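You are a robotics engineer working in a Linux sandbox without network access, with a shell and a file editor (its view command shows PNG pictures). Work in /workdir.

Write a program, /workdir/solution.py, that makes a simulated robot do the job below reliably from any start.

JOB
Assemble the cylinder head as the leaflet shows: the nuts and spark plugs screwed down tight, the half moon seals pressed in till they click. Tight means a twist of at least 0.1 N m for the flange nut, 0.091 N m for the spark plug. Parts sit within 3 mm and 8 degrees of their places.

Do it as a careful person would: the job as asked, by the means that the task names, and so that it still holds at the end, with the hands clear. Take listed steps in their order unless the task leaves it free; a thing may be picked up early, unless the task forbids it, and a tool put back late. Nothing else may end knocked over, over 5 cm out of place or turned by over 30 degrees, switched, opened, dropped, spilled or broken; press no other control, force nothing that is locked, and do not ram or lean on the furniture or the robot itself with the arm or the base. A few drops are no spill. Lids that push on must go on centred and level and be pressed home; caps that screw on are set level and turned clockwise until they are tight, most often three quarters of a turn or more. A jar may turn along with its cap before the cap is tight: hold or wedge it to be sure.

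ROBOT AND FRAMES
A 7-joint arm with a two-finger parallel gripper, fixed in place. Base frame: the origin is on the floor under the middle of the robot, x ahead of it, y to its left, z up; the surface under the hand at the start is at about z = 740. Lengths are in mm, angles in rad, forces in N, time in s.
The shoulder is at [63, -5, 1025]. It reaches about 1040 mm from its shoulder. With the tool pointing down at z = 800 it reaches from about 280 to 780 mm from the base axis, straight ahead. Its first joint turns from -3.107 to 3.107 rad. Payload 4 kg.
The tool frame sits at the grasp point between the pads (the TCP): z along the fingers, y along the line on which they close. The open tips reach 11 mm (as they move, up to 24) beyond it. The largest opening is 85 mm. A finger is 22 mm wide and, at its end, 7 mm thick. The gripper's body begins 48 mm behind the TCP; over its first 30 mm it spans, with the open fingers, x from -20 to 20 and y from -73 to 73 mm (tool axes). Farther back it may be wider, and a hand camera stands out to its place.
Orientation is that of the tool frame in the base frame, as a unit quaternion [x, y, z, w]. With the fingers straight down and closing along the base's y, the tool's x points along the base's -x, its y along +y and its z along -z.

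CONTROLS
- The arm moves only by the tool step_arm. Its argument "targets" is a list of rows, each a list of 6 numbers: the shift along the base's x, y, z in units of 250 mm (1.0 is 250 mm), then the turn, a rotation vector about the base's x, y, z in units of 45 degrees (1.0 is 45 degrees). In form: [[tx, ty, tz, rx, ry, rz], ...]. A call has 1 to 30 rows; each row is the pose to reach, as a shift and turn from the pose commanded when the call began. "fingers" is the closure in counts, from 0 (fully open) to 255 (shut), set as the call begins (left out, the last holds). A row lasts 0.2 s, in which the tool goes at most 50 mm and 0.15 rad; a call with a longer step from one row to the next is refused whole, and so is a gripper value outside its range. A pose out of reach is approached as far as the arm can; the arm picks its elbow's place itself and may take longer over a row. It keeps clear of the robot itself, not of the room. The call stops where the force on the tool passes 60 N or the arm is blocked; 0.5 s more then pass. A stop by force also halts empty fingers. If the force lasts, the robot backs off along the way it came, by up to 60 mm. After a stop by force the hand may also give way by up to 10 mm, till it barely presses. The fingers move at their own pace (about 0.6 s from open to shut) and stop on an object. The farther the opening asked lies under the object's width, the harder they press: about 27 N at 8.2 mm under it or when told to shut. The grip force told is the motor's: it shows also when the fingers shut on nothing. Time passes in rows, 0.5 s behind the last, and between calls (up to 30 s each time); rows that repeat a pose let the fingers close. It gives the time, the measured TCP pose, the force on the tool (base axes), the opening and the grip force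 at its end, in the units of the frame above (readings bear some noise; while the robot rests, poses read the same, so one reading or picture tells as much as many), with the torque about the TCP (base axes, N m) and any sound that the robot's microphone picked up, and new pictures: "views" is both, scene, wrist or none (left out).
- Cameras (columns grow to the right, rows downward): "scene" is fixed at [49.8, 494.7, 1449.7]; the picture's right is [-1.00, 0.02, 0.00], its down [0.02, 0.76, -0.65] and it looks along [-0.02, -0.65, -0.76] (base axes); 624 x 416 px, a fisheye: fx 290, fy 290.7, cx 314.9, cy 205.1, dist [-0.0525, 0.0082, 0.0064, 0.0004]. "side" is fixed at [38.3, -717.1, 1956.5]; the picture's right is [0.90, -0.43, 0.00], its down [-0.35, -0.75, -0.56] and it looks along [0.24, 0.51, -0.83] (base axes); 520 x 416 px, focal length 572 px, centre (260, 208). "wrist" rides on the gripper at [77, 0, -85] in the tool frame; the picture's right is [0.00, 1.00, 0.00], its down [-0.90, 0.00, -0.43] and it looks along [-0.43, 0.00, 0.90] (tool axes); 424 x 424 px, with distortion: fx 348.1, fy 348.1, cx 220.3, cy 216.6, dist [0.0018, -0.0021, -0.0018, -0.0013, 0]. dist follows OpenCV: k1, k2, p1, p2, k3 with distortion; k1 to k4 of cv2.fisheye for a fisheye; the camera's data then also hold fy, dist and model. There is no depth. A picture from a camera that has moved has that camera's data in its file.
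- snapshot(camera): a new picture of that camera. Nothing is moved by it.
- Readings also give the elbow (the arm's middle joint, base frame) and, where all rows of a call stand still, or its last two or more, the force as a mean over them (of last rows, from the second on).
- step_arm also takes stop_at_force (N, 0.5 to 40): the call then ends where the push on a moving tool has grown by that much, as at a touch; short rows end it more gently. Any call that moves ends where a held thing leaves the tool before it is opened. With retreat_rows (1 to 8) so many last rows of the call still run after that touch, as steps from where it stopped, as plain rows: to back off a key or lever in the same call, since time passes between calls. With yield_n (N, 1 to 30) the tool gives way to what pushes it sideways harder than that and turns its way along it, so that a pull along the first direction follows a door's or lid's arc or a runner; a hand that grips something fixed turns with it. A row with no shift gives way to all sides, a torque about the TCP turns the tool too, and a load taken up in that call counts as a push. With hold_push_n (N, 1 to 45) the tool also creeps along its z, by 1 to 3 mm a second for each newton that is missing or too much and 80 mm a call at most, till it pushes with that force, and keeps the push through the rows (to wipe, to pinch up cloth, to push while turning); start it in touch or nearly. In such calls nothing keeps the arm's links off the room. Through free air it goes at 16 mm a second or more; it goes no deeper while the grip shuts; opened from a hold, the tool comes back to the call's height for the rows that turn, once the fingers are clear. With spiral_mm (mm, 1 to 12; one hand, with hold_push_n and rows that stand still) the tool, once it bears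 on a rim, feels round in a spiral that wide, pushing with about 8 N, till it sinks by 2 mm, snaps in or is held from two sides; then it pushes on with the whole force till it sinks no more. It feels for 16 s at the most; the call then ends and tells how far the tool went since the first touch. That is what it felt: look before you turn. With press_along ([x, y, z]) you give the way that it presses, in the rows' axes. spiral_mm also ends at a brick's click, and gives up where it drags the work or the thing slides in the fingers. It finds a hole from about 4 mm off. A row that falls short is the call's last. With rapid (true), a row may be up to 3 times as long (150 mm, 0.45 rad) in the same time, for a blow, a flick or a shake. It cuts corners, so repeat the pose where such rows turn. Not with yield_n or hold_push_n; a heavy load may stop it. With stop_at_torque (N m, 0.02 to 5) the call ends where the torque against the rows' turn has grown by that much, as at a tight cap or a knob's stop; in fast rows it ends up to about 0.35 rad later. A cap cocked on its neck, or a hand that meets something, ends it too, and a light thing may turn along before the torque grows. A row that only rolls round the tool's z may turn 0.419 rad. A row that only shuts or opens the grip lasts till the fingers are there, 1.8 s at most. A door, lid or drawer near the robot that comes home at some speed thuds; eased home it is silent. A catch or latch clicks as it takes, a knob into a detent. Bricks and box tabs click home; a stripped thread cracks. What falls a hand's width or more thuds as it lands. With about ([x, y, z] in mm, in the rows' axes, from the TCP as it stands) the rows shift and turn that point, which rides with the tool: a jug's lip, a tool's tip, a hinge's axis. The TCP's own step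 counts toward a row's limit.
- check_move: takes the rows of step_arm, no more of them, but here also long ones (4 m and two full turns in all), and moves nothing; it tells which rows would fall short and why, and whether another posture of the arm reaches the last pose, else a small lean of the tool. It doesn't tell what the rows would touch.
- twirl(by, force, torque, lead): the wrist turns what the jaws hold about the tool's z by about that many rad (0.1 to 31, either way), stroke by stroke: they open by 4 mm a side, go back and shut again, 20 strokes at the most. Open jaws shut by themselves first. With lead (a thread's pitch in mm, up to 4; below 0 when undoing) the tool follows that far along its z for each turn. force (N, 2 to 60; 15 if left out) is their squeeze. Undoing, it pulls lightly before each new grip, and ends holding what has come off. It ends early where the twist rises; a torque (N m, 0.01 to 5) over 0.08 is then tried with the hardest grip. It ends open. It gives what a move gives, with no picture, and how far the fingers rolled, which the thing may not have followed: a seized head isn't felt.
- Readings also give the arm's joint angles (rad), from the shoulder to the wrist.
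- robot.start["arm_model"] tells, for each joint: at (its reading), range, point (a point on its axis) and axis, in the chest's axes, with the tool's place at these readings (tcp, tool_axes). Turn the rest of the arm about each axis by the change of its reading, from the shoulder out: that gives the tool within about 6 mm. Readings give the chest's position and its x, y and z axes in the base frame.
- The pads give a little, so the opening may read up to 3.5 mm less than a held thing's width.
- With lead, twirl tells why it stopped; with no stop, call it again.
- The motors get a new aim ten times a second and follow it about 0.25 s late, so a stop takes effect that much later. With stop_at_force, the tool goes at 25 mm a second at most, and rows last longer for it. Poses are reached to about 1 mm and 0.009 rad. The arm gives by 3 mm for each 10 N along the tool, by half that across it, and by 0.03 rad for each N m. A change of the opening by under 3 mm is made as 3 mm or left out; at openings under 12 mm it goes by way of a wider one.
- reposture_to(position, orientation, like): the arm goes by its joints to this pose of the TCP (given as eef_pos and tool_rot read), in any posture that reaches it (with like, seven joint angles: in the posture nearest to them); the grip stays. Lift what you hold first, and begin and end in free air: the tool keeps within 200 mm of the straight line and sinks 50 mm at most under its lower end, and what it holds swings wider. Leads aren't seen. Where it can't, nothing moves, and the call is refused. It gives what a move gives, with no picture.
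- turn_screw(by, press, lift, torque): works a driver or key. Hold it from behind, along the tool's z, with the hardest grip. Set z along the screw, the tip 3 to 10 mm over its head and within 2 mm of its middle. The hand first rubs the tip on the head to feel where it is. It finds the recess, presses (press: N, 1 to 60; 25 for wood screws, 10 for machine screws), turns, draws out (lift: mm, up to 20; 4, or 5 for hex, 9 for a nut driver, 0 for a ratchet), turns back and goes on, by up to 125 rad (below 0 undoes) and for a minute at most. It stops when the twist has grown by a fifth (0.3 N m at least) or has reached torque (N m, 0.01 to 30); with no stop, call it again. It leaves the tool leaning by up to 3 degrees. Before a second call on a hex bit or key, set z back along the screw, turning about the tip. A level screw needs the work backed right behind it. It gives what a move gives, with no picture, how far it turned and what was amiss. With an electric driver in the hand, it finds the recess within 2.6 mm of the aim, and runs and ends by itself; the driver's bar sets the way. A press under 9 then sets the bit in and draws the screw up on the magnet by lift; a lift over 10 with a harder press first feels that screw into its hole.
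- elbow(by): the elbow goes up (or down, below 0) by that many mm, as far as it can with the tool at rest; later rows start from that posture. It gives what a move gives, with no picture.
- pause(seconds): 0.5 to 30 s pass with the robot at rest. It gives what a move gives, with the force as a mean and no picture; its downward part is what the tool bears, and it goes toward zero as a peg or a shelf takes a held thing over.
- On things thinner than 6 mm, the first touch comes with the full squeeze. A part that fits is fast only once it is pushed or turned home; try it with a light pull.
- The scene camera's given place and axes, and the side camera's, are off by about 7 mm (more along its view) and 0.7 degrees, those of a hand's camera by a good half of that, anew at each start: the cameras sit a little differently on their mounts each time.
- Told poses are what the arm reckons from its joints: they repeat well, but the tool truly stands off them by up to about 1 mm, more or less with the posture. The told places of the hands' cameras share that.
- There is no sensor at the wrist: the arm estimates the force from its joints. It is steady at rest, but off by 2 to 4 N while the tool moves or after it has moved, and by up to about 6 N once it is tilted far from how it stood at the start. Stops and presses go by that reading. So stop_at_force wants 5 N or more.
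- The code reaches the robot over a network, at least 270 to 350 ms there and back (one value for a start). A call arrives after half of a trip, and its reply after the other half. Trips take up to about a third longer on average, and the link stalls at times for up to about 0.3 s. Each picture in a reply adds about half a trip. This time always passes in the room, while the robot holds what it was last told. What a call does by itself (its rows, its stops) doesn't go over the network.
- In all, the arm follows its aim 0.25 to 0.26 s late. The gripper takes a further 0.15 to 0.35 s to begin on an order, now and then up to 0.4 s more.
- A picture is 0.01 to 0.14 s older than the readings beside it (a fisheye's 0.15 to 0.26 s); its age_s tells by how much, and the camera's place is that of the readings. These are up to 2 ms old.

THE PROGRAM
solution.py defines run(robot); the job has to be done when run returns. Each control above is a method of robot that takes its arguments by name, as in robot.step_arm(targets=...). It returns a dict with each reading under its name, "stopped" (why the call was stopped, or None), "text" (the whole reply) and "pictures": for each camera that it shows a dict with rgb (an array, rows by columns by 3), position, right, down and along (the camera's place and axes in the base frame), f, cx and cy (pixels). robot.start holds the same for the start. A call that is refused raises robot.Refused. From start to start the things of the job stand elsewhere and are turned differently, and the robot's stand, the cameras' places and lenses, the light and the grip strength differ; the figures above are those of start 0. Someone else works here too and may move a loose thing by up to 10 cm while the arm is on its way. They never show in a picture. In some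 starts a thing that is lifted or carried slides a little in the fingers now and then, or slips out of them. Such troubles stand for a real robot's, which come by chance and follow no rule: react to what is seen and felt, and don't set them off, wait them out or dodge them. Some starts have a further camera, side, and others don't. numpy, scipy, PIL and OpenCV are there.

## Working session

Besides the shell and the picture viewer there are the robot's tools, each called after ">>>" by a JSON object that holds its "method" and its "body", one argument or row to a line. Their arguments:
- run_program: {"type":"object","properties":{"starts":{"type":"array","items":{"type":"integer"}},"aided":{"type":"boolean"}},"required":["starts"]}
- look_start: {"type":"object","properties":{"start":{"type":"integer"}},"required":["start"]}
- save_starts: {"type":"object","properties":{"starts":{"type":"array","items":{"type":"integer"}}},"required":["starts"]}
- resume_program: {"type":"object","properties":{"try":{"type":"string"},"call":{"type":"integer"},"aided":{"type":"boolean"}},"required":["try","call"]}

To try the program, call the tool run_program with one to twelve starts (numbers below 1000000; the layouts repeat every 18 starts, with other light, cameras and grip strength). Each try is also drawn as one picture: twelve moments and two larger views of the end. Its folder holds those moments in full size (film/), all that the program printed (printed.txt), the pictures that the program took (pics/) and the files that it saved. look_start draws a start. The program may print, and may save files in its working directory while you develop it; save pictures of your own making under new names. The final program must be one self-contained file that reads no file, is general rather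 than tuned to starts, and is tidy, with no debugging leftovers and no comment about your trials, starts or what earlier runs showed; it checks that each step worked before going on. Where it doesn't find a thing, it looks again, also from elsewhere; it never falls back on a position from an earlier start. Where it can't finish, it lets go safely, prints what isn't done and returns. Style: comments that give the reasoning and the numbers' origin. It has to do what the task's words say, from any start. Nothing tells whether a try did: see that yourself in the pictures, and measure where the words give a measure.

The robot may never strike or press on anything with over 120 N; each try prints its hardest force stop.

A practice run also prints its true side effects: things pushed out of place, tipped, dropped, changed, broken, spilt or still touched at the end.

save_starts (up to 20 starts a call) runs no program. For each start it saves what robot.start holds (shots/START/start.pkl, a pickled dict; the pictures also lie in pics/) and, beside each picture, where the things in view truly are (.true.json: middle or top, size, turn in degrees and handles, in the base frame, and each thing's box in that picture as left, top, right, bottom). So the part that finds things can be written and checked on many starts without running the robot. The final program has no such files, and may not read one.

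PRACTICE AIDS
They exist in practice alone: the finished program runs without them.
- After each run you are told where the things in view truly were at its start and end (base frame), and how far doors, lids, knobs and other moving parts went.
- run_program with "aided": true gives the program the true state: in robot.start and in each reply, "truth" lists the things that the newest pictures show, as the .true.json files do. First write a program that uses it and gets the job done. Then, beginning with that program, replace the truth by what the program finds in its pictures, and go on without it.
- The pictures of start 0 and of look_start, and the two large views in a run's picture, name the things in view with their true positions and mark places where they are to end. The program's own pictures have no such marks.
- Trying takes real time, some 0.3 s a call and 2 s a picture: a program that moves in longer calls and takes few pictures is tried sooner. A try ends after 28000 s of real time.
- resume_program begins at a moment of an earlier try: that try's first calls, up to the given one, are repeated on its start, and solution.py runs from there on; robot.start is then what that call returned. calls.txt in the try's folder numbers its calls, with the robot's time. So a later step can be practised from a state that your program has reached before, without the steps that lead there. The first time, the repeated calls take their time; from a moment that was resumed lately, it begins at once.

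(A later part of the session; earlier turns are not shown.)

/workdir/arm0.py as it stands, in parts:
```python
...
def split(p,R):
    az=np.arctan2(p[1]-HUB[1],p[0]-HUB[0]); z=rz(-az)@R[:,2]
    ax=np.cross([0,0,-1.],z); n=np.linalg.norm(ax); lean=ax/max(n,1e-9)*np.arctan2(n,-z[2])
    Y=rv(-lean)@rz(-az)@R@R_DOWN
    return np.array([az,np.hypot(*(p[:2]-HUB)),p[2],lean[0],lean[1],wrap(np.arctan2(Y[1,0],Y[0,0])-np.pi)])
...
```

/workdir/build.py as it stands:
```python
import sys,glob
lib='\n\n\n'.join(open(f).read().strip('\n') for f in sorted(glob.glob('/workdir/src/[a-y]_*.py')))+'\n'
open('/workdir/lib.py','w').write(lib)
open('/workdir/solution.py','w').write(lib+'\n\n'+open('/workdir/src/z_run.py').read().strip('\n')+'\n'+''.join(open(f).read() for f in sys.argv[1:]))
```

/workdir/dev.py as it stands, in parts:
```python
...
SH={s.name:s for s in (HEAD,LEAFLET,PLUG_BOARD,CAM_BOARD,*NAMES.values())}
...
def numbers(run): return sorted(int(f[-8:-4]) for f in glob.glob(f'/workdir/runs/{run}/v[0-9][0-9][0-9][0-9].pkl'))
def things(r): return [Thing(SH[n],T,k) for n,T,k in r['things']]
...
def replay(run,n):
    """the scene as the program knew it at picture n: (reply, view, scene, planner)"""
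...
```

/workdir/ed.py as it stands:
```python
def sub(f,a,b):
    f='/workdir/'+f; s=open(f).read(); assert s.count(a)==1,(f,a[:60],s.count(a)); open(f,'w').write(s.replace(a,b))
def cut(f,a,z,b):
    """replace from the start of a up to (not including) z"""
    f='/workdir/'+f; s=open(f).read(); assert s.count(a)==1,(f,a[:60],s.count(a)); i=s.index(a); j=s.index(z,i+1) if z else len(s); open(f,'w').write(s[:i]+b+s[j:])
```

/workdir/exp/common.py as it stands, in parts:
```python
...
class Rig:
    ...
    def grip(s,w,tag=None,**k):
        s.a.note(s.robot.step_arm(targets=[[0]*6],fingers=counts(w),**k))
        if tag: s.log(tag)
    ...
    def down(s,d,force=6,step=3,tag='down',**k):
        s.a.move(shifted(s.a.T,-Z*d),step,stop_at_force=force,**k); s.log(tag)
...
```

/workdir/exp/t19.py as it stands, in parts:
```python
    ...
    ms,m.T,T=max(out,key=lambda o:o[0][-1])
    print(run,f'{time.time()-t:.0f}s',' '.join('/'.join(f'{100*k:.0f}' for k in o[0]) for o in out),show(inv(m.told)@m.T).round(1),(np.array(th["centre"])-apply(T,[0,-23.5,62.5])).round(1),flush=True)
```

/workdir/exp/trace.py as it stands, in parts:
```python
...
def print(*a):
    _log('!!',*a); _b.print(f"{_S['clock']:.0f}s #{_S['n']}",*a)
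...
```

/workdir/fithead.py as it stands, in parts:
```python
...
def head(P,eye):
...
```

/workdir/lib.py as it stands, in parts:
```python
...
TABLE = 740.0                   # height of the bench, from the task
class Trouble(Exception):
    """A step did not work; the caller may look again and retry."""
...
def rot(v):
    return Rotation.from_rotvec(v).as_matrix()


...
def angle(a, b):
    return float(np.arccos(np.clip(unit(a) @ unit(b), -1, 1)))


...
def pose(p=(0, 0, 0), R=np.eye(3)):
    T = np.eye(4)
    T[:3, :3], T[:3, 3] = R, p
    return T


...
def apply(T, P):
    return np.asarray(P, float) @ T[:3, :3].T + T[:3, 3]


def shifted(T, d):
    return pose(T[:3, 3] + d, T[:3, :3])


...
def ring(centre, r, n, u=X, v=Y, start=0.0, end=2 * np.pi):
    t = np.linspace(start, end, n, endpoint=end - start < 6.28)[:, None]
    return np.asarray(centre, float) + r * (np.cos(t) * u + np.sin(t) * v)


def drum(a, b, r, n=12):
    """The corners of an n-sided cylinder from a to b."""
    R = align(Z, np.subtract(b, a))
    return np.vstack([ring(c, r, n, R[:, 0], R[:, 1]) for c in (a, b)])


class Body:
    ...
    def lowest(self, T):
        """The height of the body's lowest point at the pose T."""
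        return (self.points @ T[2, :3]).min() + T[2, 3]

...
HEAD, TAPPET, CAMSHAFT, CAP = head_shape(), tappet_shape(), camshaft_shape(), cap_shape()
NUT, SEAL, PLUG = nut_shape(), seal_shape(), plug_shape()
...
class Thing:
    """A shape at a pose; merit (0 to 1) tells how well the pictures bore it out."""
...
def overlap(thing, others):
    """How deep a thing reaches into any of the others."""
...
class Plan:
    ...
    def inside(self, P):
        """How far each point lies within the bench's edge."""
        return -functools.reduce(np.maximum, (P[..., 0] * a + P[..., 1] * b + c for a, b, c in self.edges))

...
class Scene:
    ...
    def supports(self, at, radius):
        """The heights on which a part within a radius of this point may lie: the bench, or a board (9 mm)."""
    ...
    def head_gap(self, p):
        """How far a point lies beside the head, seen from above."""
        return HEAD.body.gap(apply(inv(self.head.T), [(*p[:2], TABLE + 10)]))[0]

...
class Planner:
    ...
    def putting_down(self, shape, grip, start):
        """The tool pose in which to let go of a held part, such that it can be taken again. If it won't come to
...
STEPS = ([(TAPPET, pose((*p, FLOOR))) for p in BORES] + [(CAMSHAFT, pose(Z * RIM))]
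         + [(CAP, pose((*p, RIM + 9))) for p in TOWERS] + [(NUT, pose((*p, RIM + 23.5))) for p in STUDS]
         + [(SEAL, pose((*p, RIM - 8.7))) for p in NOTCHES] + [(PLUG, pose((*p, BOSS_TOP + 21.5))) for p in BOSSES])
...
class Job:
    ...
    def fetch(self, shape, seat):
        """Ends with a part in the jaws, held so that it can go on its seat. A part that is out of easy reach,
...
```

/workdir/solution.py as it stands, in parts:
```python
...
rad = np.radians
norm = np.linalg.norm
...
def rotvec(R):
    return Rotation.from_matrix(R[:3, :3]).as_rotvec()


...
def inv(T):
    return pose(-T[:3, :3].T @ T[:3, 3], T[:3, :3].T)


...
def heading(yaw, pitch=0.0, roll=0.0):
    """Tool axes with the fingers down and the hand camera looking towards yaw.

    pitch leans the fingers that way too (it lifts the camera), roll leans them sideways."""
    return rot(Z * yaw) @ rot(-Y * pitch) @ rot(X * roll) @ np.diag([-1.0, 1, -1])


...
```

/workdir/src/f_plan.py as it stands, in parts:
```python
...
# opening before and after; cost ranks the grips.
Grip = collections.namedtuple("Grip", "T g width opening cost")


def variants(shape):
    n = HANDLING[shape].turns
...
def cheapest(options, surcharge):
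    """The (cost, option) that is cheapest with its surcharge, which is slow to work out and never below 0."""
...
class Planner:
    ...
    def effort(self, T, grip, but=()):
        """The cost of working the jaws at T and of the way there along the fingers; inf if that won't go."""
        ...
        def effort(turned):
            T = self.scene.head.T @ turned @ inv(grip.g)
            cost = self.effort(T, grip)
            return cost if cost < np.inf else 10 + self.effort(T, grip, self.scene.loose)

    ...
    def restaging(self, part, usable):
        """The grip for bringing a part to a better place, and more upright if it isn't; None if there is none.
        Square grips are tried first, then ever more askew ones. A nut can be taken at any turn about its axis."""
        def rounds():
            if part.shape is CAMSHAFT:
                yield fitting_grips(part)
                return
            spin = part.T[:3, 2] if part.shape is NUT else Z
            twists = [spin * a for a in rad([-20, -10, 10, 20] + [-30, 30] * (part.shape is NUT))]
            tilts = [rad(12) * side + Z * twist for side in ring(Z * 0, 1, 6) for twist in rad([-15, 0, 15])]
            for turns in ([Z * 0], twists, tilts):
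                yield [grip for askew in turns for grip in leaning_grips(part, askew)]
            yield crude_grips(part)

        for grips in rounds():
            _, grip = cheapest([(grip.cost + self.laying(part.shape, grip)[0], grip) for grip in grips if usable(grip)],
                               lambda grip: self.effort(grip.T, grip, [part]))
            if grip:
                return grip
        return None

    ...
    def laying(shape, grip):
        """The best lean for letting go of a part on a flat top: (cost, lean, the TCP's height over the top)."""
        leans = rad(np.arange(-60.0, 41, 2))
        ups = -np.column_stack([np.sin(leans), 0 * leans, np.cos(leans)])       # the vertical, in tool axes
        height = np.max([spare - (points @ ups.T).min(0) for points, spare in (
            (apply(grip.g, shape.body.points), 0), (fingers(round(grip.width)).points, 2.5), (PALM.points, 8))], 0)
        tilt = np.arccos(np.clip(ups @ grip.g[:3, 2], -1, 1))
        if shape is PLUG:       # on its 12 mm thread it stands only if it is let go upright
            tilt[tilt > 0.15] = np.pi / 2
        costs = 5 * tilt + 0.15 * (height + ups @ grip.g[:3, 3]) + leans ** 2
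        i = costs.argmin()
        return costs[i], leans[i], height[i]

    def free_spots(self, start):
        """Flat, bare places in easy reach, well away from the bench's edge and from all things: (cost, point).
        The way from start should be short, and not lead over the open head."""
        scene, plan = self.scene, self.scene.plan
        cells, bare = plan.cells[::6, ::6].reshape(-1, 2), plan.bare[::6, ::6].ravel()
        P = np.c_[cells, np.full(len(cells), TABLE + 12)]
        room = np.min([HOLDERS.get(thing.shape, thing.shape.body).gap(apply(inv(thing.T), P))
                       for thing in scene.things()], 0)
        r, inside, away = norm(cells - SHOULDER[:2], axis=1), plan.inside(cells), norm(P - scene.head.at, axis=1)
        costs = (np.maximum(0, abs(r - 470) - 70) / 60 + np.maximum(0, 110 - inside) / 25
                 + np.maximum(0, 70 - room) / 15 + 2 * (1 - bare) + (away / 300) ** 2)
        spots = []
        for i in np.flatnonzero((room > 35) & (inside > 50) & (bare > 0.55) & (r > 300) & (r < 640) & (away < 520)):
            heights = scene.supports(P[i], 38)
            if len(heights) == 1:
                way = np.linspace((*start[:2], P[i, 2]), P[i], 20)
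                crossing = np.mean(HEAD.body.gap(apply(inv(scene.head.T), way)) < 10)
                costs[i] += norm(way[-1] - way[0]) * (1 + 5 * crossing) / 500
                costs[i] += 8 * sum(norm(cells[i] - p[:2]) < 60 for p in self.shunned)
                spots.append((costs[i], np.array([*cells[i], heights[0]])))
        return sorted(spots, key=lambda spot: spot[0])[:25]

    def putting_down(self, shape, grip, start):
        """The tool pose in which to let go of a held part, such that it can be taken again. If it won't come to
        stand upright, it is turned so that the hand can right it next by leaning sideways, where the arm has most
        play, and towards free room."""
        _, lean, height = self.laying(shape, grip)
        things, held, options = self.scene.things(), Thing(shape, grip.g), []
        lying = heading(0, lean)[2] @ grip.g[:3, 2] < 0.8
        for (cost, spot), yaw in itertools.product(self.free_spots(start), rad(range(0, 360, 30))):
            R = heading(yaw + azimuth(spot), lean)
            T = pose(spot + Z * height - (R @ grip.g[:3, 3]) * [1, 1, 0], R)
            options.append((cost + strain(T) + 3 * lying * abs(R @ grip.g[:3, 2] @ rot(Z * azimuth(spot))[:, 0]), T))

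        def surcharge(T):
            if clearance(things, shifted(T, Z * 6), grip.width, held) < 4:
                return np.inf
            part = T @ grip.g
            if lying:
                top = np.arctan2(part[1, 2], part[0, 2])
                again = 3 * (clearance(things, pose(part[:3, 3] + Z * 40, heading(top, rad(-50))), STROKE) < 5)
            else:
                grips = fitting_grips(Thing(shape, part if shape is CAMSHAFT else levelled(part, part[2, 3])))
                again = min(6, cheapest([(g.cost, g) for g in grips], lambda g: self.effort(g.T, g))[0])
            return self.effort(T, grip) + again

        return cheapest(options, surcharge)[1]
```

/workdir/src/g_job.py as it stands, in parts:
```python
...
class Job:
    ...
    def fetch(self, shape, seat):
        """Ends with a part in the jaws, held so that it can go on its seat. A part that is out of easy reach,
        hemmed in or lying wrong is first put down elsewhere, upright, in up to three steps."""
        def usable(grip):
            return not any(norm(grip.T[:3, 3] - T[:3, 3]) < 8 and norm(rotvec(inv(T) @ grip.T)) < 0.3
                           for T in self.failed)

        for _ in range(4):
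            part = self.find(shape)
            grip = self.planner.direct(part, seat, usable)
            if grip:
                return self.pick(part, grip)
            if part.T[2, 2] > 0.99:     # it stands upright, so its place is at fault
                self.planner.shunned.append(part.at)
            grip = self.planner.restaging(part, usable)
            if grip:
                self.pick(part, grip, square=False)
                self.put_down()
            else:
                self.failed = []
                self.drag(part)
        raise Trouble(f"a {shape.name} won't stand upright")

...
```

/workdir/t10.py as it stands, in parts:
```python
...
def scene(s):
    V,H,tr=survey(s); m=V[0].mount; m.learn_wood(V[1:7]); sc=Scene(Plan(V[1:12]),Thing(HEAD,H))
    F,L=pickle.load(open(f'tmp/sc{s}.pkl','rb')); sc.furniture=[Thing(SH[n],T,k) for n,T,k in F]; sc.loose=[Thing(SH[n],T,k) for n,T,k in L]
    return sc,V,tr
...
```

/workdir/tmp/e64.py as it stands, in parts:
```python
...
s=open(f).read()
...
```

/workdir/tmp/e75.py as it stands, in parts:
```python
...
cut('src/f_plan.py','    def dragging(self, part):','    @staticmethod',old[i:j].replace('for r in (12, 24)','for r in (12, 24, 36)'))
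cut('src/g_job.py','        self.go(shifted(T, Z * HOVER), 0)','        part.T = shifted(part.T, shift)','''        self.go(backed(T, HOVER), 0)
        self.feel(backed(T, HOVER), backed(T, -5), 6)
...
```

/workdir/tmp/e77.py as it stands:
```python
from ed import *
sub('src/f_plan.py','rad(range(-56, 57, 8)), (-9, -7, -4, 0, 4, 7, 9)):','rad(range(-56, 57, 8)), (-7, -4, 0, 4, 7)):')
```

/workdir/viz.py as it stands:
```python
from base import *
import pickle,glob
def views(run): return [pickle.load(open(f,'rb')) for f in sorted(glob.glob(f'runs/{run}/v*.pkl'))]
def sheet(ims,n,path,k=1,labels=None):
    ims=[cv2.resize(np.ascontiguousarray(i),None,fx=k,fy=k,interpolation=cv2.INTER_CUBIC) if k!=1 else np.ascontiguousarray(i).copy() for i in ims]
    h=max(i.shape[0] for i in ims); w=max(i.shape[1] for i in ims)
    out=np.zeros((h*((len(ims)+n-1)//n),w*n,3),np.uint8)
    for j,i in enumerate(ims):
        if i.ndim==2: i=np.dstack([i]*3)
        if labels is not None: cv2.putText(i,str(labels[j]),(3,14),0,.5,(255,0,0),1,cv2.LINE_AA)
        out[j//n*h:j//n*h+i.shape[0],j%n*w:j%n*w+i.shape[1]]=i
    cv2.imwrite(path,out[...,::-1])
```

```bash
cd /workdir && for f in runs/0[34]*/log.txt; do grep -B8 -A0 "restaging" $f | grep -A8 "now flange nut" | grep -E "now flange nut|restaging" | sed "s|^|$(basename $(dirname $f)) |" | cut -c1-250; done | awk '{print}' | head -120
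```

```text
036_start20        now flange nut [753.7 203.2 754.5   0.    0.   26.3] m0.76 TRUE d=[ 0.3  0.8 -0.5] yaw -124.0 tilt 0
036_start20    restaging (0.1s cpu): (array([  -7.1,    0. ,   22.2, -173. ,   -4. ,  -60.2]), 26, np.float64(1.0063613244118994), array([ 0.85, -0.14, 28.49]))
036_start20        now flange nut [797.1   3.  745.5   0.    0.   45.8] m0.75 TRUE d=[-0.1  0.  -0.5] yaw 76.0 tilt 0
036_start20    restaging (0.0s cpu): (array([  -7.1,   -0. ,   22.2, -173. ,   -4. ,  -60.2]), 26, np.float64(0.9610009792422765), array([ 0.85, -0.14, 28.49]))
038_start32        now flange nut [461.3  64.  749.9  44.6 -14.8 -38.2] m0.60 TRUE d=[ 0.7 -0.  -0.9] yaw 66.0 tilt 45
038_start32    restaging (0.1s cpu): (array([   7.7,    0. ,   22.7, -138. ,   21.1,   68.2]), 26, np.float64(1.4268724893759255), array([ 1.97,  0.7 , 28.75]))
038_start33        now flange nut [858.7 174.9 745.5   0.   -0.   18.8] m0.67 TRUE d=[ 0.3  0.1 -0.5] yaw -70.0 tilt 0
038_start33    restaging (0.1s cpu): (array([ -7.4,  -0. ,  23. , 180. , -24. ,  -0. ]), 26, np.float64(1.3630816104898904), array([ 1.  , -0.42, 29.55]))
038_start33        now flange nut [272.8 420.4 748.1  95.   -6.3 -95.3] m0.61 TRUE d=[ 0.2 -0.4 -1.1] yaw 87.0 tilt 96
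038_start33    restaging (1.0s cpu): (array([   6. ,   -0. ,   21.4, -102.7,   29.4,  -96.3]), 26, np.float64(1.3250334321348407), array([ 5.57, -1.05, 24.27]))
038_start35        now flange nut [ 519.  -573.   754.5    0.     0.    25.5] m0.65 TRUE d=[-0.  -0.  -0.5] yaw -64.0 tilt 0
038_start35    restaging (0.1s cpu): (array([  -7.1,    0. ,   22.2, -173. ,   -4. ,  -60.2]), 26, np.float64(0.9610432296812077), array([ 0.85, -0.14, 28.49]))
038_start37        now flange nut [ 505.2 -663.   745.5    0.     0.     6.7] m0.77 TRUE d=[-0.2  0.  -0.5] yaw -143.0 tilt 0
038_start37    restaging (0.0s cpu): (array([  -7.3,    0. ,   22.6, -166. ,   -7.9,  -61. ]), 26, np.float64(1.129669043544424), array([ 0.9 , -0.28, 29.28]))
038_start37        now flange nut [ 470.  -600.9  748.    96.1    6.8  -10.6] m0.72 TRUE d=[-0.  -0.1 -1. ] yaw -14.0 tilt 96
038_start37    restaging (0.1s cpu): (array([ -8. ,   0. ,  20.1, -83. , -29.8, -93.5]), 26, np.float64(0.9399416681008684), array([ 5.67, -1.05, 26.41]))
038_start37        now flange nut [543.4 124.1 756.8  98.9  -5.2  25.1] m0.69 TRUE d=[-0.4 -0.1 -0.8] yaw 29.0 tilt 96
038_start37    restaging (0.2s cpu): (array([   6.1,    0. ,   23.1, -116.2,   27.4, -102.8]), 26, np.float64(2.0161288630192673), array([ 4.39, -1.05, 24.27]))
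038_start37        now flange nut [ 590.1 -528.7  754.5    0.    -0.    44.5] m0.79 TRUE d=[-0.1 -0.3 -0.5] yaw 135.0 tilt 0
038_start37    restaging (0.0s cpu): (array([  -7.1,    0. ,   22.2, -173.1,   -4. ,  -60.2]), 26, np.float64(0.9726078752891066), array([ 0.84, -0.14, 28.49]))
038_start38        now flange nut [797.1   2.8 745.5   0.    0.   46.2] m0.63 TRUE d=[-0.1  0.2 -0.5] yaw 76.0 tilt 0
038_start38    restaging (0.0s cpu): (array([  -7.1,    0. ,   22.2, -173. ,   -4. ,  -60.2]), 26, np.float64(0.9598836550513998), array([ 0.85, -0.14, 28.49]))
038_start38        now flange nut [753.4 203.3 754.5   0.    0.   27. ] m0.68 TRUE d=[ 0.6  0.7 -0.5] yaw -124.0 tilt 0
038_start38    restaging (0.1s cpu): (array([   7. ,    0. ,   21.7, -180. ,   -0. ,  -60. ]), 26, np.float64(0.8723019212597434), array([ 0.83,  0.  , 27.2 ]))
039_start40        now flange nut [ 419.5 -256.4  820.7   -0.     0.    -1. ] m0.64 TRUE d=[ 0.5 -0.6 -0.7] yaw -32.0 tilt 0
039_start40    restaging (19.7s cpu): (array([  4.2,   0. ,  23.3, 170.9,   5.2, -60.4]), 22, np.float64(2.2949421962003402), array([ 0.91,  0.17, 29.28]))
039_start40        now flange nut [ 390.3 -404.2  820.1    0.    -0.    -4.1] m0.61 TRUE d=[ 0.7 -0.8 -0.1] yaw -93.0 tilt 0
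039_start40        now flange nut [ 390.7 -404.2  820.3    0.     0.    -3.9] m0.59 TRUE d=[ 0.3 -0.8 -0.3] yaw -93.0 tilt 0
039_start40    restaging (23.3s cpu): None
039_start40        now flange nut [ 390.5 -404.3  820.     0.     0.    -4.3] m0.62 TRUE d=[ 0.5 -0.7 -0. ] yaw -93.0 tilt 0
039_start40    restaging (23.0s cpu): None
039_start40        now flange nut [ 390.5 -404.   820.3    0.    -0.    -3.8] m0.59 TRUE d=[ 0.5 -1.  -0.3] yaw -93.0 tilt 0
039_start40    restaging (24.5s cpu): None
039_start40        now flange nut [ 390.5 -404.5  820.5    0.    -0.    -1.3] m0.61 TRUE d=[ 0.5 -0.5 -0.5] yaw -93.0 tilt 0
039_start40    restaging (24.1s cpu): None
039_start40        now flange nut [ 390.5 -404.4  820.3    0.    -0.    -2.1] m0.62 TRUE d=[ 0.5 -0.6 -0.3] yaw -93.0 tilt 0
039_start40    restaging (24.1s cpu): None
039_start40        now flange nut [ 390.4 -404.5  820.4    0.    -0.    -1.8] m0.61 TRUE d=[ 0.6 -0.5 -0.4] yaw -93.0 tilt 0
039_start40    restaging (26.5s cpu): None
039_start40        now flange nut [ 390.7 -404.3  820.6    0.    -0.    -2.1] m0.62 TRUE d=[ 0.3 -0.7 -0.6] yaw -93.0 tilt 0
039_start40    restaging (26.5s cpu): None
039_start40        now flange nut [ 390.5 -404.4  820.4    0.    -0.    -1.4] m0.61 TRUE d=[ 0.5 -0.6 -0.4] yaw -93.0 tilt 0
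039_start40    restaging (24.3s cpu): None
039_start40        now flange nut [ 390.5 -404.2  820.3    0.     0.    -1. ] m0.62 TRUE d=[ 0.5 -0.8 -0.3] yaw -93.0 tilt 0
039_start40    restaging (23.4s cpu): None
039_start42        now flange nut [586.4 292.2 822.9 -99.  -51.4  63.3] m0.71 TRUE d=[ 0.6 -1.2 -0.9] yaw -121.0 tilt 96
039_start42        now flange nut [586.6 292.3 823.  -98.6 -51.8  63.3] m0.70 TRUE d=[ 0.4 -1.3 -1. ] yaw -121.0 tilt 96
039_start42    restaging (5.7s cpu): None
039_start42        now flange nut [586.6 292.1 822.9 -99.1 -51.7  63.8] m0.71 TRUE d=[ 0.4 -1.1 -0.9] yaw -121.0 tilt 96
039_start42    restaging (5.7s cpu): None
039_start42        now flange nut [586.5 292.1 822.9 -98.8 -51.7  63.8] m0.70 TRUE d=[ 0.5 -1.1 -0.9] yaw -121.0 tilt 96
039_start42    restaging (5.3s cpu): None
039_start42        now flange nut [586.6 292.2 823.1 -99.3 -51.7  64. ] m0.69 TRUE d=[ 0.4 -1.2 -1.1] yaw -121.0 tilt 96
039_start42    restaging (5.6s cpu): None
039_start42        now flange nut [586.4 292.1 823.3 -98.2 -52.   62.9] m0.73 TRUE d=[ 0.6 -1.1 -1.3] yaw -121.0 tilt 96
039_start42    restaging (5.6s cpu): None
039_start42        now flange nut [586.7 292.1 823.  -98.7 -51.8  63.8] m0.70 TRUE d=[ 0.3 -1.1 -1. ] yaw -121.0 tilt 96
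039_start42    restaging (5.6s cpu): None
039_start42        now flange nut [586.5 292.  822.9 -98.7 -51.4  63.5] m0.70 TRUE d=[ 0.5 -1.  -0.9] yaw -121.0 tilt 96
039_start42    restaging (6.2s cpu): None
039_start42        now flange nut [586.6 292.1 822.8 -99.1 -52.1  63.6] m0.73 TRUE d=[ 0.4 -1.1 -0.8] yaw -121.0 tilt 96
039_start42    restaging (5.7s cpu): None
039_start42        now flange nut [586.5 292.  822.8 -98.8 -51.8  63.5] m0.72 TRUE d=[ 0.5 -1.  -0.8] yaw -121.0 tilt 96
039_start42    restaging (6.2s cpu): None
039_start42        now flange nut [586.3 292.  822.8 -98.1 -51.6  63. ] m0.72 TRUE d=[ 0.7 -1.  -0.8] yaw -121.0 tilt 96
039_start42    restaging (6.4s cpu): None
039_start42        now flange nut [586.4 292.3 822.5 -98.9 -52.3  63.6] m0.72 TRUE d=[ 0.6 -1.3 -0.5] yaw -121.0 tilt 96
039_start42    restaging (6.0s cpu): None
039_start42        now flange nut [544.1 338.8 823.6  98.  -51.7 -50.6] m0.74 TRUE d=[-0.1 -0.8 -1.6] yaw 134.0 tilt 96
039_start42        now flange nut [544.1 338.7 822.7  98.1 -52.4 -50.2] m0.70 TRUE d=[-0.1 -0.7 -0.7] yaw 134.0 tilt 96
039_start42    restaging (4.8s cpu): None
039_start42        now flange nut [544.3 338.6 822.7  98.5 -52.3 -50.8] m0.69 TRUE d=[-0.3 -0.6 -0.7] yaw 134.0 tilt 96
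039_start42    restaging (5.0s cpu): None
039_start42        now flange nut [544.1 338.7 822.8  98.4 -52.6 -50.7] m0.70 TRUE d=[-0.1 -0.7 -0.8] yaw 134.0 tilt 96
039_start42    restaging (4.9s cpu): None
039_start42        now flange nut [544.1 338.5 822.5  98.8 -52.4 -50.7] m0.70 TRUE d=[-0.1 -0.5 -0.5] yaw 134.0 tilt 96
039_start42    restaging (4.9s cpu): None
039_start42        now flange nut [544.2 338.5 822.7  95.1   4.7 -42.4] m0.65 TRUE d=[-0.2 -0.5 -0.7] yaw 134.0 tilt 96
039_start42        now flange nut [544.2 338.8 823.   98.1 -52.3 -50.2] m0.71 TRUE d=[-0.2 -0.8 -1. ] yaw 134.0 tilt 96
039_start42    restaging (4.4s cpu): None
039_start42        now flange nut [544.2 338.8 823.   98.4 -52.8 -50.2] m0.69 TRUE d=[-0.2 -0.8 -1. ] yaw 134.0 tilt 96
039_start42    restaging (4.2s cpu): None
039_start42        now flange nut [544.2 338.4 822.3  98.5 -52.5 -50.5] m0.70 TRUE d=[-0.2 -0.4 -0.3] yaw 134.0 tilt 96
039_start42    restaging (3.6s cpu): None
039_start42        now flange nut [544.3 338.5 822.9  98.3 -52.6 -50.5] m0.72 TRUE d=[-0.3 -0.5 -0.9] yaw 134.0 tilt 96
039_start42    restaging (4.5s cpu): None
039_start42        now flange nut [543.9 338.7 822.8  98.7 -52.6 -50.5] m0.69 TRUE d=[ 0.1 -0.7 -0.8] yaw 134.0 tilt 96
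039_start42    restaging (4.2s cpu): None
039_start42        now flange nut [544.2 338.6 822.7  98.5 -53.  -50.4] m0.69 TRUE d=[-0.2 -0.6 -0.7] yaw 134.0 tilt 96
039_start42    restaging (3.8s cpu): None
039_start42        now flange nut [544.3 338.7 822.9  98.3 -52.5 -50.7] m0.69 TRUE d=[-0.3 -0.7 -0.9] yaw 134.0 tilt 96
039_start42    restaging (4.3s cpu): None
039_start44        now flange nut [751.8 218.4 754.5  -0.    0.   11.6] m0.73 TRUE d=[ 0.2  0.6 -0.5] yaw -17.0 tilt 0
039_start44    restaging (0.1s cpu): (array([ -7.1,  -0. ,  22.2, 180. ,  -8. ,  -0. ]), 26, np.float64(0.9554793039876052), array([ 0.85, -0.14, 28.49]))
039_start44        now flange nut [431.8 342.  820.8   0.    0.    3.7] m0.68 TRUE d=[ 0.2 -0.  -0.8] yaw 33.0 tilt 0
039_start44        now flange nut [432.4 342.4 820.8  -0.   -0.    4.2] m0.76 TRUE d=[-0.4 -0.4 -0.8] yaw 33.0 tilt 0
039_start44    restaging (22.4s cpu): None
039_start44        now flange nut [432.3 342.4 821.2  -0.   -0.    1.9] m0.75 TRUE d=[-0.3 -0.4 -1.2] yaw 33.0 tilt 0
039_start44    restaging (22.2s cpu): None
039_start44        now flange nut [432.2 342.4 821.1  -0.   -0.    2.1] m0.78 TRUE d=[-0.2 -0.4 -1.1] yaw 33.0 tilt 0
039_start44    restaging (21.9s cpu): None
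039_start44        now flange nut [432.3 342.5 821.2   0.   -0.    2.3] m0.75 TRUE d=[-0.3 -0.5 -1.2] yaw 33.0 tilt 0
039_start44    restaging (24.1s cpu): None
039_start44        now flange nut [432.3 342.5 821.3  -0.   -0.    1.9] m0.79 TRUE d=[-0.3 -0.5 -1.3] yaw 33.0 tilt 0
039_start44    restaging (24.2s cpu): None
039_start44        now flange nut [432.1 342.4 820.7  -0.   -0.    2.3] m0.77 TRUE d=[-0.1 -0.4 -0.7] yaw 33.0 tilt 0
039_start44    restaging (24.7s cpu): None
039_start44        now flange nut [432.2 342.3 821.   -0.    0.    1.2] m0.77 TRUE d=[-0.2 -0.3 -1. ] yaw 33.0 tilt 0
039_start44    restaging (27.1s cpu): None
039_start44        now flange nut [432.4 342.3 821.5  -0.   -0.    2.1] m0.75 TRUE d=[-0.4 -0.3 -1.5] yaw 33.0 tilt 0
039_start44    restaging (24.7s cpu): None
039_start44        now flange nut [432.2 342.4 821.2   0.   -0.    1.9] m0.77 TRUE d=[-0.2 -0.4 -1.2] yaw 33.0 tilt 0
039_start44    restaging (23.9s cpu): None
039_start44        now flange nut [432.3 342.4 821.2   0.   -0.    2.1] m0.78 TRUE d=[-0.3 -0.4 -1.2] yaw 33.0 tilt 0
039_start44    restaging (23.2s cpu): None
039_start44        now flange nut [432.2 342.4 820.9  -0.   -0.    2.1] m0.77 TRUE d=[-0.2 -0.4 -0.9] yaw 33.0 tilt 0
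039_start44    restaging (21.8s cpu): None
040_start46        now flange nut [628.  222.3 745.5   0.    0.    5.3] m0.70 TRUE d=[ 0.  -0.3 -0.5] yaw 36.0 tilt 0
040_start46    restaging (0.3s cpu): (array([   7.3,   -0. ,   22.7, -166. ,    7.9,   61. ]), 26, np.float64(1.1590566757438967), array([ 0.9 ,  0.28, 29.28]))
041_start62        now flange nut [749.6 216.5 754.5   0.    0.   12.2] m0.73 TRUE d=[ 0.4  0.5 -0.5] yaw -18.0 tilt 0
```

```bash
cd /workdir && cat > exp/t67.py <<'EOF'
# does restaging converge from every way of lying? Job.fetch with an ideal robot and quasi-static settling
import sys; sys.path.insert(0,'exp')
from dev import *
import types
rng=np.random.default_rng(int(sys.argv[1])); N=int(sys.argv[2])
runs=sorted(glob.glob('runs/047_*'))+sorted(glob.glob('runs/048_*'))
shapes=[SH[s] for s in sys.argv[3].split(',')] if len(sys.argv)>3 else [NUT,TAPPET,CAP,SEAL,PLUG]
COM={TAPPET:Z*0,CAP:Z*.7,NUT:Z*-.9,SEAL:Z*2,PLUG:Z*-10}
def settle(shape,R):
    P=np.vstack(shape.body.pieces)
    if shape is NUT: P=np.vstack([P,drum(Z*-5.5,Z*-3.5,8.5,72)])
    if shape is TAPPET: P=drum(Z*-11.7,Z*11.7,14,72)
    P=P-COM[shape]
    h=lambda R:-(P@R[2]).min()
    for step in (0.03,0.008):
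        D=[rot(d*step) for d in ring(Z*0,1,48)]
        for _ in range(300):
            hs=[h(d@R) for d in D]; i=int(np.argmin(hs))
            if hs[i]>h(R)-1e-3*step/0.03: break
            R=D[i]@R
    if shape is TAPPET and R[2,2]<0: R=R@rot(X*np.pi)
    return R
def tilt(T): return int(round(np.degrees(angle(T[:3,2],Z))))
class Sim(Job):
    def __init__(s,sc,pl,part): s.scene,s.planner,s.part,s.failed,s.held,s.story=sc,pl,part,[],None,[]
    def find(s,shape): s.story.append(tilt(s.part.T)); return s.part
    def pick(s,part,grip,square=True):
        s.scene.loose.remove(part); s.grip=grip; s.held=Thing(part.shape,grip.g)
    def put_down(s):
        T=s.planner.putting_down(s.held.shape,s.grip,s.grip.T[:3,3]); sh=s.held.shape
        if T is None: raise Trouble('no room')
        Q=T@s.grip.g; s.story.append(f'>{tilt(Q)}'); z=sh.body.lowest(Q)
        Q=pose(Q[:3,3],settle(sh,Q[:3,:3])); z=min(s.scene.supports(Q[:3,3],5),key=lambda h:abs(h-z))
        s.part=Thing(sh,shifted(Q,Z*(z-sh.body.lowest(Q)))); s.scene.loose.append(s.part); s.held=None
    def drag(s,part): raise Trouble('drag')
for shape in shapes:
    res=collections.Counter()
    for k in range(N):
        run=runs[rng.integers(len(runs))][5:]
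        r,v,sc,pl=replay(run,numbers(run)[18])
        first=[s for s,_ in STEPS].index(shape); sc.fitted=STEPS[:first]
        sc.loose=[t for t in sc.loose if t.shape not in [s for s,_ in sc.fitted]]
        H=sc.head.T
        while True:
            R=settle(shape,Rotation.random(random_state=rng).as_matrix())
            if R[2,2]>.99: continue
            p=apply(H,[rng.uniform(-380,380),rng.uniform(-160,140),0])
            if sc.plan.inside(p)<30: continue
            T=pose(p,R); T=shifted(T,Z*(max(sc.supports(p,0)[:1] or [TABLE])-shape.body.lowest(T)))
            if overlap(Thing(shape,shifted(T,Z*1.5)),sc.things())<=0.2 and sc.head_gap(p)>shape.body.radius+15: break
        part=Thing(shape,T); sc.loose.append(part); job=Sim(sc,pl,part); t=time.time(); end='STUCK'
        for attempt in range(2):
            try: job.fetch(shape,STEPS[first][1]); end='ok'; break
            except Trouble as e:
                job.story.append(f'[{e}]')
                if job.held: break
        n=sum(isinstance(x,int) for x in job.story)-1; res[n if end=='ok' else end]+=1
        print('  ',shape.name,run,p[:2].round(),*job.story,end,f'{time.time()-t:.0f}s',flush=True)
    print(shape.name,dict(res),flush=True)
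EOF
(timeout 500 ./py exp/t67.py 1 10 "flange nut,tappet" > tmp/c1.txt 2>&1 &) ; timeout 500 ./py exp/t67.py 2 8 "bearing cap,half moon seal,spark plug" > tmp/c2.txt 2>&1; cat tmp/c1.txt tmp/c2.txt
```

```text
   flange nut 047_start210 [148. 671.] 102 >90 102 >90 102 >90 102 >90 [a flange nut won't stand upright] 102 >90 102 >90 102 >90 102 >90 [a flange nut won't stand upright] STUCK 3s
   flange nut 048_start211 [ 582. -133.] 103 >43 0 ok 2s
   flange nut 047_start210 [561. 197.] 180 >120 102 >90 102 >90 102 >90 [a flange nut won't stand upright] 102 >90 102 >90 102 >90 102 >90 [a flange nut won't stand upright] STUCK 2s
   flange nut 047_start1008 [442. 271.] 102 >90 102 >90 102 >90 102 >90 [a flange nut won't stand upright] 102 >90 102 >90 102 >90 102 >90 [a flange nut won't stand upright] STUCK 2s
   flange nut 047_start210 [124. 380.] 102 >90 103 >90 102 >90 102 >90 [a flange nut won't stand upright] 102 >90 102 >90 102 >90 102 >90 [a flange nut won't stand upright] STUCK 2s
   flange nut 047_start1008 [ 318. -159.] 180 >104 96 >4 0 ok 1s
   flange nut 047_start207 [ 553. -183.] 103 >43 0 ok 1s
   flange nut 048_start213 [356. 218.] 102 >43 0 ok 1s
   flange nut 047_start206 [358. 577.] 102 >90 102 >90 102 >90 102 >90 [a flange nut won't stand upright] 102 >90 102 >90 102 >90 102 >90 [a flange nut won't stand upright] STUCK 2s
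   flange nut 047_start210 [473. 220.] 103 >11 0 ok 1s
flange nut {'STUCK': 5, 1: 4, 2: 1}
   tappet 048_start213 [748. 110.] 90 >90 90 >6 0 ok 1s
   tappet 047_start207 [320. -65.] 90 >6 0 ok 1s
   tappet 047_start1008 [ 496. -274.] 90 >90 90 >0 0 ok 3s
   tappet 047_start210 [654. 172.] 90 >0 0 ok 0s
   tappet 048_start214 [734.  18.] 90 >6 0 ok 0s
   bearing cap 048_start215 [ 542. -262.] 90 >90 90 >0 0 ok 3s
   bearing cap 047_start208 [617.  26.] 90 >6 0 ok 2s
   bearing cap 048_start213 [352. 191.] 180 >120 180 >96 90 >0 0 ok 3s
   bearing cap 048_start216 [482. 270.] 90 >0 0 ok 1s
   bearing cap 048_start214 [817.  89.] 90 >6 0 ok 0s
   bearing cap 048_start216 [433. 388.] 180 >96 90 >0 0 ok 1s
   bearing cap 047_start208 [263. 449.] 90 >0 0 ok 1s
   bearing cap 047_start206 [474. 122.] 90 >0 0 ok 1s
bearing cap {2: 2, 1: 5, 3: 1}
   half moon seal 047_start206 [426. 498.] 11 ok 0s
   half moon seal 047_start209 [594. 139.] 90 >22 0 ok 0s
   half moon seal 048_start214 [408. 514.] 180 >80 11 ok 0s
   half moon seal 048_start214 [676.  14.] 90 >22 11 ok 0s
   half moon seal 047_start207 [599. 123.] 90 >34 11 ok 1s
   half moon seal 047_start207 [563. 397.] 11 ok 0s
   half moon seal 047_start206 [660. 122.] 90 >0 11 ok 1s
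   half moon seal 047_start207 [601. 161.] 180 >88 11 ok 1s
half moon seal {0: 2, 1: 6}
   spark plug 048_start212 [237. 667.] 90 >0 0 ok 0s
   spark plug 047_start208 [280. 527.] 92 >0 0 ok 1s
   spark plug 047_start210 [170. 707.] 92 >0 0 ok 1s
   spark plug 047_start1008 [456. 402.] 90 >96 90 >0 0 ok 3s
   spark plug 047_start206 [166. 525.] 90 >90 90 >0 0 ok 1s
   spark plug 047_start210 [521. 188.] 92 >0 0 ok 0s
   spark plug 047_start210 [622. 136.] 92 >96 92 >0 0 ok 1s
   spark plug 048_start215 [ 440. -517.] 92 >8 0 ok 0s
spark plug {1: 5, 2: 3}
```

```bash
cd /workdir && cat tmp/c1.txt | tail -7; cp -r src src_bak_1210 && cat ed.py && cat > tmp/e_right.py <<'EOF'
from ed import *
sub('src/g_job.py','''        hemmed in or lying wrong is first put down elsewhere, upright, in up to three steps."""
        def usable(grip):
            return not any(norm(grip.T[:3, 3] - T[:3, 3]) < 8 and norm(rotvec(inv(T) @ grip.T)) < 0.3
                           for T in self.failed)

        for _ in range(4):
''','''        hemmed in or lying wrong is first put down elsewhere, upright, in up to five steps."""
        def usable(grip):
            return not any(norm(grip.T[:3, 3] - T[:3, 3]) < 8 and norm(rotvec(inv(T) @ grip.T)) < 0.3
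                           for T in self.failed)

        def righting(grip):
            return usable(grip) and self.planner.rights(part, grip)

        for step in range(6):
''')
sub('src/g_job.py','''            if part.T[2, 2] > 0.99:     # it stands upright, so its place is at fault
                self.planner.shunned.append(part.at)
            grip = self.planner.restaging(part, usable)
            if grip:
                self.pick(part, grip, square=False)
''','''            # The first step may just bring the part into the open. Each later one has to right it; where that
            # won't go, or it stands upright already, its place is at fault.
            grip = self.planner.restaging(part, righting) if step else None
            if not grip and (step or part.T[2, 2] > 0.99):
                self.planner.shunned.append(part.at)
            grip = grip or self.planner.restaging(part, usable)
            if grip:
                self.pick(part, grip, square=False)
''')
sub('src/f_plan.py','''    def free_spots(self, start):''','''    def rights(self, part, grip):
        """Whether a part would be let go 45 degrees more upright than it lies, which tips it on to another side."""
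        lean = self.laying(part.shape, grip)[1]
        return angle(heading(0, lean) @ grip.g[:3, 2], Z) < max(angle(part.T[:3, 2], Z) - rad(45), rad(8))

    def free_spots(self, start):''')
EOF
./py tmp/e_right.py && ./py build.py && diff tmp/solution_1050.py solution.py
```

```text
   tappet 048_start214 [734.  18.] 90 >6 0 ok 0s
   tappet 047_start209 [553. 415.] 90 >0 0 ok 1s
   tappet 047_start208 [394. 459.] 90 >6 0 ok 1s
   tappet 047_start210 [159. 491.] 90 >0 0 ok 0s
   tappet 048_start216 [441. 358.] 90 >90 90 >0 0 ok 3s
   tappet 048_start211 [336. 151.] 90 >22 0 ok 1s
tappet {2: 3, 1: 7}
def sub(f,a,b):
    f='/workdir/'+f; s=open(f).read(); assert s.count(a)==1,(f,a[:60],s.count(a)); open(f,'w').write(s.replace(a,b))
def cut(f,a,z,b):
    """replace from the start of a up to (not including) z"""
    f='/workdir/'+f; s=open(f).read(); assert s.count(a)==1,(f,a[:60],s.count(a)); i=s.index(a); j=s.index(z,i+1) if z else len(s); open(f,'w').write(s[:i]+b+s[j:])
1543a1544,1548
>     def rights(self, part, grip):
>         """Whether a part would be let go 45 degrees more upright than it lies, which tips it on to another side."""
>         lean = self.laying(part.shape, grip)[1]
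>         return angle(heading(0, lean) @ grip.g[:3, 2], Z) < max(angle(part.T[:3, 2], Z) - rad(45), rad(8))
> 
1819c1824
<         hemmed in or lying wrong is first put down elsewhere, upright, in up to three steps."""
---
>         hemmed in or lying wrong is first put down elsewhere, upright, in up to five steps."""
1824c1829,1832
<         for _ in range(4):
---
>         def righting(grip):
>             return usable(grip) and self.planner.rights(part, grip)
> 
>         for step in range(6):
1829c1837,1840
<             if part.T[2, 2] > 0.99:     # it stands upright, so its place is at fault
---
>             # The first step may just bring the part into the open. Each later one has to right it; where that
>             # won't go, or it stands upright already, its place is at fault.
>             grip = self.planner.restaging(part, righting) if step else None
>             if not grip and (step or part.T[2, 2] > 0.99):
1831c1842
<             grip = self.planner.restaging(part, usable)
---
>             grip = grip or self.planner.restaging(part, usable)
```

```bash
cd /workdir && cat > tmp/e_right2.py <<'EOF'
from ed import *
sub('src/g_job.py','''            grip = self.planner.restaging(part, righting) if step else None
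            if not grip and (step or part.T[2, 2] > 0.99):
''','''            upright = part.T[2, 2] > 0.99
            grip = self.planner.restaging(part, righting) if step and not upright else None
            if upright or step and not grip:
''')
sub('src/g_job.py','''            return usable(grip) and self.planner.rights(part, grip)
''','''            tilt = self.planner.laying(shape, grip).tilt
            return usable(grip) and tilt < max(angle(part.T[:3, 2], Z) - rad(45), rad(7))
''')
sub('src/g_job.py','''        def righting(grip):
''','''        def righting(grip):     # a turn of 45 degrees tips a part on to its next side
''')
cut('src/f_plan.py','    def rights(self, part, grip):','    def free_spots(self, start):','')
sub('src/f_plan.py','''        """The best lean for letting go of a part on a flat top: (cost, lean, the TCP's height over the top)."""
''','''        """The best way to let go of a part on a flat top."""
''')
sub('src/f_plan.py','''        return costs[i], leans[i], height[i]
''','''        return Laying(costs[i], leans[i], height[i], tilt[i])
''')
sub('src/f_plan.py','''Grip = collections.namedtuple("Grip", "T g width opening cost")
''','''Grip = collections.namedtuple("Grip", "T g width opening cost")
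# The hand's lean, the TCP's height over the top and the part's tilt, as a part is put down.
Laying = collections.namedtuple("Laying", "cost lean height tilt")
''')
sub('src/f_plan.py','''            _, grip = cheapest([(grip.cost + self.laying(part.shape, grip)[0], grip) for grip in grips if usable(grip)],
                               lambda grip: self.effort(grip.T, grip, [part]))
''','''            options = [(grip.cost + self.laying(part.shape, grip).cost, grip) for grip in grips if usable(grip)]
            _, grip = cheapest(options, lambda grip: self.effort(grip.T, grip, [part]))
''')
sub('src/f_plan.py','''        _, lean, height = self.laying(shape, grip)
''','''        _, lean, height, tilt = self.laying(shape, grip)
''')
sub('src/f_plan.py','''        lying = heading(0, lean)[2] @ grip.g[:3, 2] < 0.8
''','''        lying = tilt > rad(37)
''')
EOF
./py tmp/e_right2.py && ./py build.py && diff tmp/solution_1050.py solution.py; (timeout 550 ./py exp/t67.py 1 60 "flange nut" > tmp/c1.txt 2>&1 &) ; timeout 550 ./py exp/t67.py 2 30 "bearing cap,half moon seal,spark plug,tappet" > tmp/c2.txt 2>&1; cat tmp/c1.txt; grep -v "^   " tmp/c2.txt; grep -E "STUCK|\[[a-z]" tmp/c2.txt
```

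```text
1277a1278,1279
> # The hand's lean, the TCP's height over the top and the part's tilt, as a part is put down.
> Laying = collections.namedtuple("Laying", "cost lean height tilt")
1509,1510c1511,1512
<             _, grip = cheapest([(grip.cost + self.laying(part.shape, grip)[0], grip) for grip in grips if usable(grip)],
<                                lambda grip: self.effort(grip.T, grip, [part]))
---
>             options = [(grip.cost + self.laying(part.shape, grip).cost, grip) for grip in grips if usable(grip)]
>             _, grip = cheapest(options, lambda grip: self.effort(grip.T, grip, [part]))
1532c1534
<         """The best lean for letting go of a part on a flat top: (cost, lean, the TCP's height over the top)."""
---
>         """The best way to let go of a part on a flat top."""
1542c1544
<         return costs[i], leans[i], height[i]
---
>         return Laying(costs[i], leans[i], height[i], tilt[i])
1570c1572
<         _, lean, height = self.laying(shape, grip)
---
>         _, lean, height, tilt = self.laying(shape, grip)
1572c1574
<         lying = heading(0, lean)[2] @ grip.g[:3, 2] < 0.8
---
>         lying = tilt > rad(37)
1819c1821
<         hemmed in or lying wrong is first put down elsewhere, upright, in up to three steps."""
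---
>         hemmed in or lying wrong is first put down elsewhere, upright, in up to five steps."""
1824c1826,1830
<         for _ in range(4):
---
>         def righting(grip):     # a turn of 45 degrees tips a part on to its next side
>             tilt = self.planner.laying(shape, grip).tilt
>             return usable(grip) and tilt < max(angle(part.T[:3, 2], Z) - rad(45), rad(7))
> 
>         for step in range(6):
1829c1835,1839
<             if part.T[2, 2] > 0.99:     # it stands upright, so its place is at fault
---
>             # The first step may just bring the part into the open. Each later one has to right it; where that
>             # won't go, or it stands upright already, its place is at fault.
>             upright = part.T[2, 2] > 0.99
>             grip = self.planner.restaging(part, righting) if step and not upright else None
>             if upright or step and not grip:
1831c1841
<             grip = self.planner.restaging(part, usable)
---
>             grip = grip or self.planner.restaging(part, usable)
   flange nut 047_start210 [148. 671.] 102 >90 102 >10 0 ok 2s
   flange nut 048_start211 [ 582. -133.] 103 >43 0 ok 2s
   flange nut 047_start210 [561. 197.] 180 >120 102 >2 0 ok 1s
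   flange nut 047_start1008 [442. 271.] 102 >90 102 >2 0 ok 2s
   flange nut 047_start210 [124. 380.] 102 >90 103 >3 0 ok 1s
   flange nut 047_start1008 [ 318. -159.] 180 >104 96 >4 0 ok 2s
   flange nut 047_start207 [ 553. -183.] 103 >43 0 ok 1s
   flange nut 048_start213 [356. 218.] 102 >43 0 ok 1s
   flange nut 047_start206 [358. 577.] 102 >90 102 >10 0 ok 1s
   flange nut 047_start210 [473. 220.] 103 >11 0 ok 1s
   flange nut 048_start213 [622. 162.] 103 >90 102 >2 0 ok 2s
   flange nut 047_start207 [ 391. -196.] 180 >120 103 >11 0 ok 1s
   flange nut 048_start211 [ 318. -154.] 180 >120 103 >3 0 ok 2s
   flange nut 047_start1008 [508. -59.] 103 >90 102 >2 0 ok 5s
   flange nut 048_start215 [483. -45.] 180 >120 102 >2 0 ok 2s
   flange nut 048_start212 [ 89. 571.] 102 [drag] 102 [drag] STUCK 6s
   flange nut 048_start216 [481. 415.] 180 >120 102 >10 0 ok 3s
   flange nut 048_start211 [534. 114.] 102 >90 102 >2 0 ok 2s
   flange nut 047_start209 [516. 159.] 102 >43 0 ok 2s
   flange nut 048_start213 [747. 118.] 102 >90 102 >0 0 ok 2s
   flange nut 047_start1008 [433. 402.] 103 >90 102 >2 0 ok 2s
   flange nut 048_start216 [427. 311.] 102 >90 102 >0 0 ok 2s
   flange nut 047_start207 [ 591. -281.] 102 >90 102 >2 0 ok 1s
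   flange nut 047_start206 [654. 137.] 102 >10 0 ok 1s
   flange nut 048_start216 [ 330. -227.] 180 >120 96 >4 0 ok 1s
   flange nut 047_start206 [663. 138.] 180 >120 103 >11 0 ok 1s
   flange nut 047_start1008 [407. 283.] 102 >90 102 >34 0 ok 2s
   flange nut 048_start213 [263. 517.] 102 >90 102 >18 0 ok 1s
   flange nut 048_start211 [579. -50.] 102 >90 102 >2 0 ok 1s
   flange nut 048_start211 [552.  51.] 102 >62 97 >21 0 ok 2s
   flange nut 048_start215 [ 363. -488.] 103 >90 102 >2 0 ok 1s
   flange nut 048_start215 [ 374. -430.] 103 >90 102 >2 0 ok 2s
   flange nut 047_start1008 [ 335. -328.] 102 >90 102 >0 0 ok 2s
   flange nut 048_start213 [267. 568.] 180 >120 102 >34 0 ok 1s
   flange nut 048_start214 [310. 502.] 180 >120 103 >35 0 ok 1s
   flange nut 047_start209 [283. 528.] 102 >90 102 >2 0 ok 1s
   flange nut 047_start208 [383. 162.] 102 >90 103 >35 0 ok 2s
   flange nut 048_start211 [407. 235.] 102 >90 102 >2 0 ok 1s
   flange nut 047_start207 [557. -74.] 102 >90 102 >2 0 ok 4s
   flange nut 048_start214 [339. 378.] 103 >43 0 ok 1s
   flange nut 047_start1008 [450. 319.] 96 >4 0 ok 1s
   flange nut 048_start216 [ 551. -302.] 102 >90 102 >2 0 ok 2s
   flange nut 047_start207 [ 435. -255.] 102 >90 102 >2 0 ok 1s
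   flange nut 048_start215 [379.  92.] 103 >90 102 >2 0 ok 1s
   flange nut 048_start214 [340. 597.] 103 >43 0 ok 1s
   flange nut 048_start214 [674.  -8.] 102 >90 102 >2 0 ok 1s
   flange nut 047_start1008 [ 312. -309.] 103 >90 102 >2 0 ok 1s
   flange nut 048_start216 [ 339. -272.] 102 >90 102 >0 0 ok 2s
   flange nut 048_start213 [239. 330.] 96 >56 0 ok 1s
   flange nut 047_start209 [618. 302.] 180 >120 96 >4 0 ok 1s
   flange nut 047_start207 [ 387. -185.] 180 >120 102 >10 0 ok 2s
   flange nut 048_start215 [ 572. -489.] 102 >90 102 >10 0 ok 2s
   flange nut 048_start214 [284. 576.] 180 >120 96 >4 0 ok 2s
   flange nut 047_start209 [678. 100.] 102 >90 102 >10 0 ok 1s
   flange nut 048_start212 [615. 174.] 103 >90 102 >2 0 ok 1s
   flange nut 048_start216 [ 382. -303.] 180 >120 96 >4 0 ok 2s
   flange nut 047_start1008 [ 451. -293.] 102 >90 102 >2 0 ok 3s
   flange nut 047_start208 [363. 393.] 103 >90 102 >0 0 ok 5s
   flange nut 048_start214 [290. 350.] 102 >90 103 >35 0 ok 2s
   flange nut 048_start214 [303. 550.] 102 >90 103 >3 0 ok 1s
flange nut {2: 49, 1: 10, 'STUCK': 1}
bearing cap {2: 10, 1: 19, 3: 1}
half moon seal {1: 17, 2: 6, 'STUCK': 1, 0: 4, 4: 2}
spark plug {2: 15, 1: 15}
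tappet {2: 8, 1: 22}
   half moon seal 048_start212 [469. 489.] 180 [drag] 180 [drag] STUCK 24s
half moon seal {1: 17, 2: 6, 'STUCK': 1, 0: 4, 4: 2}
```

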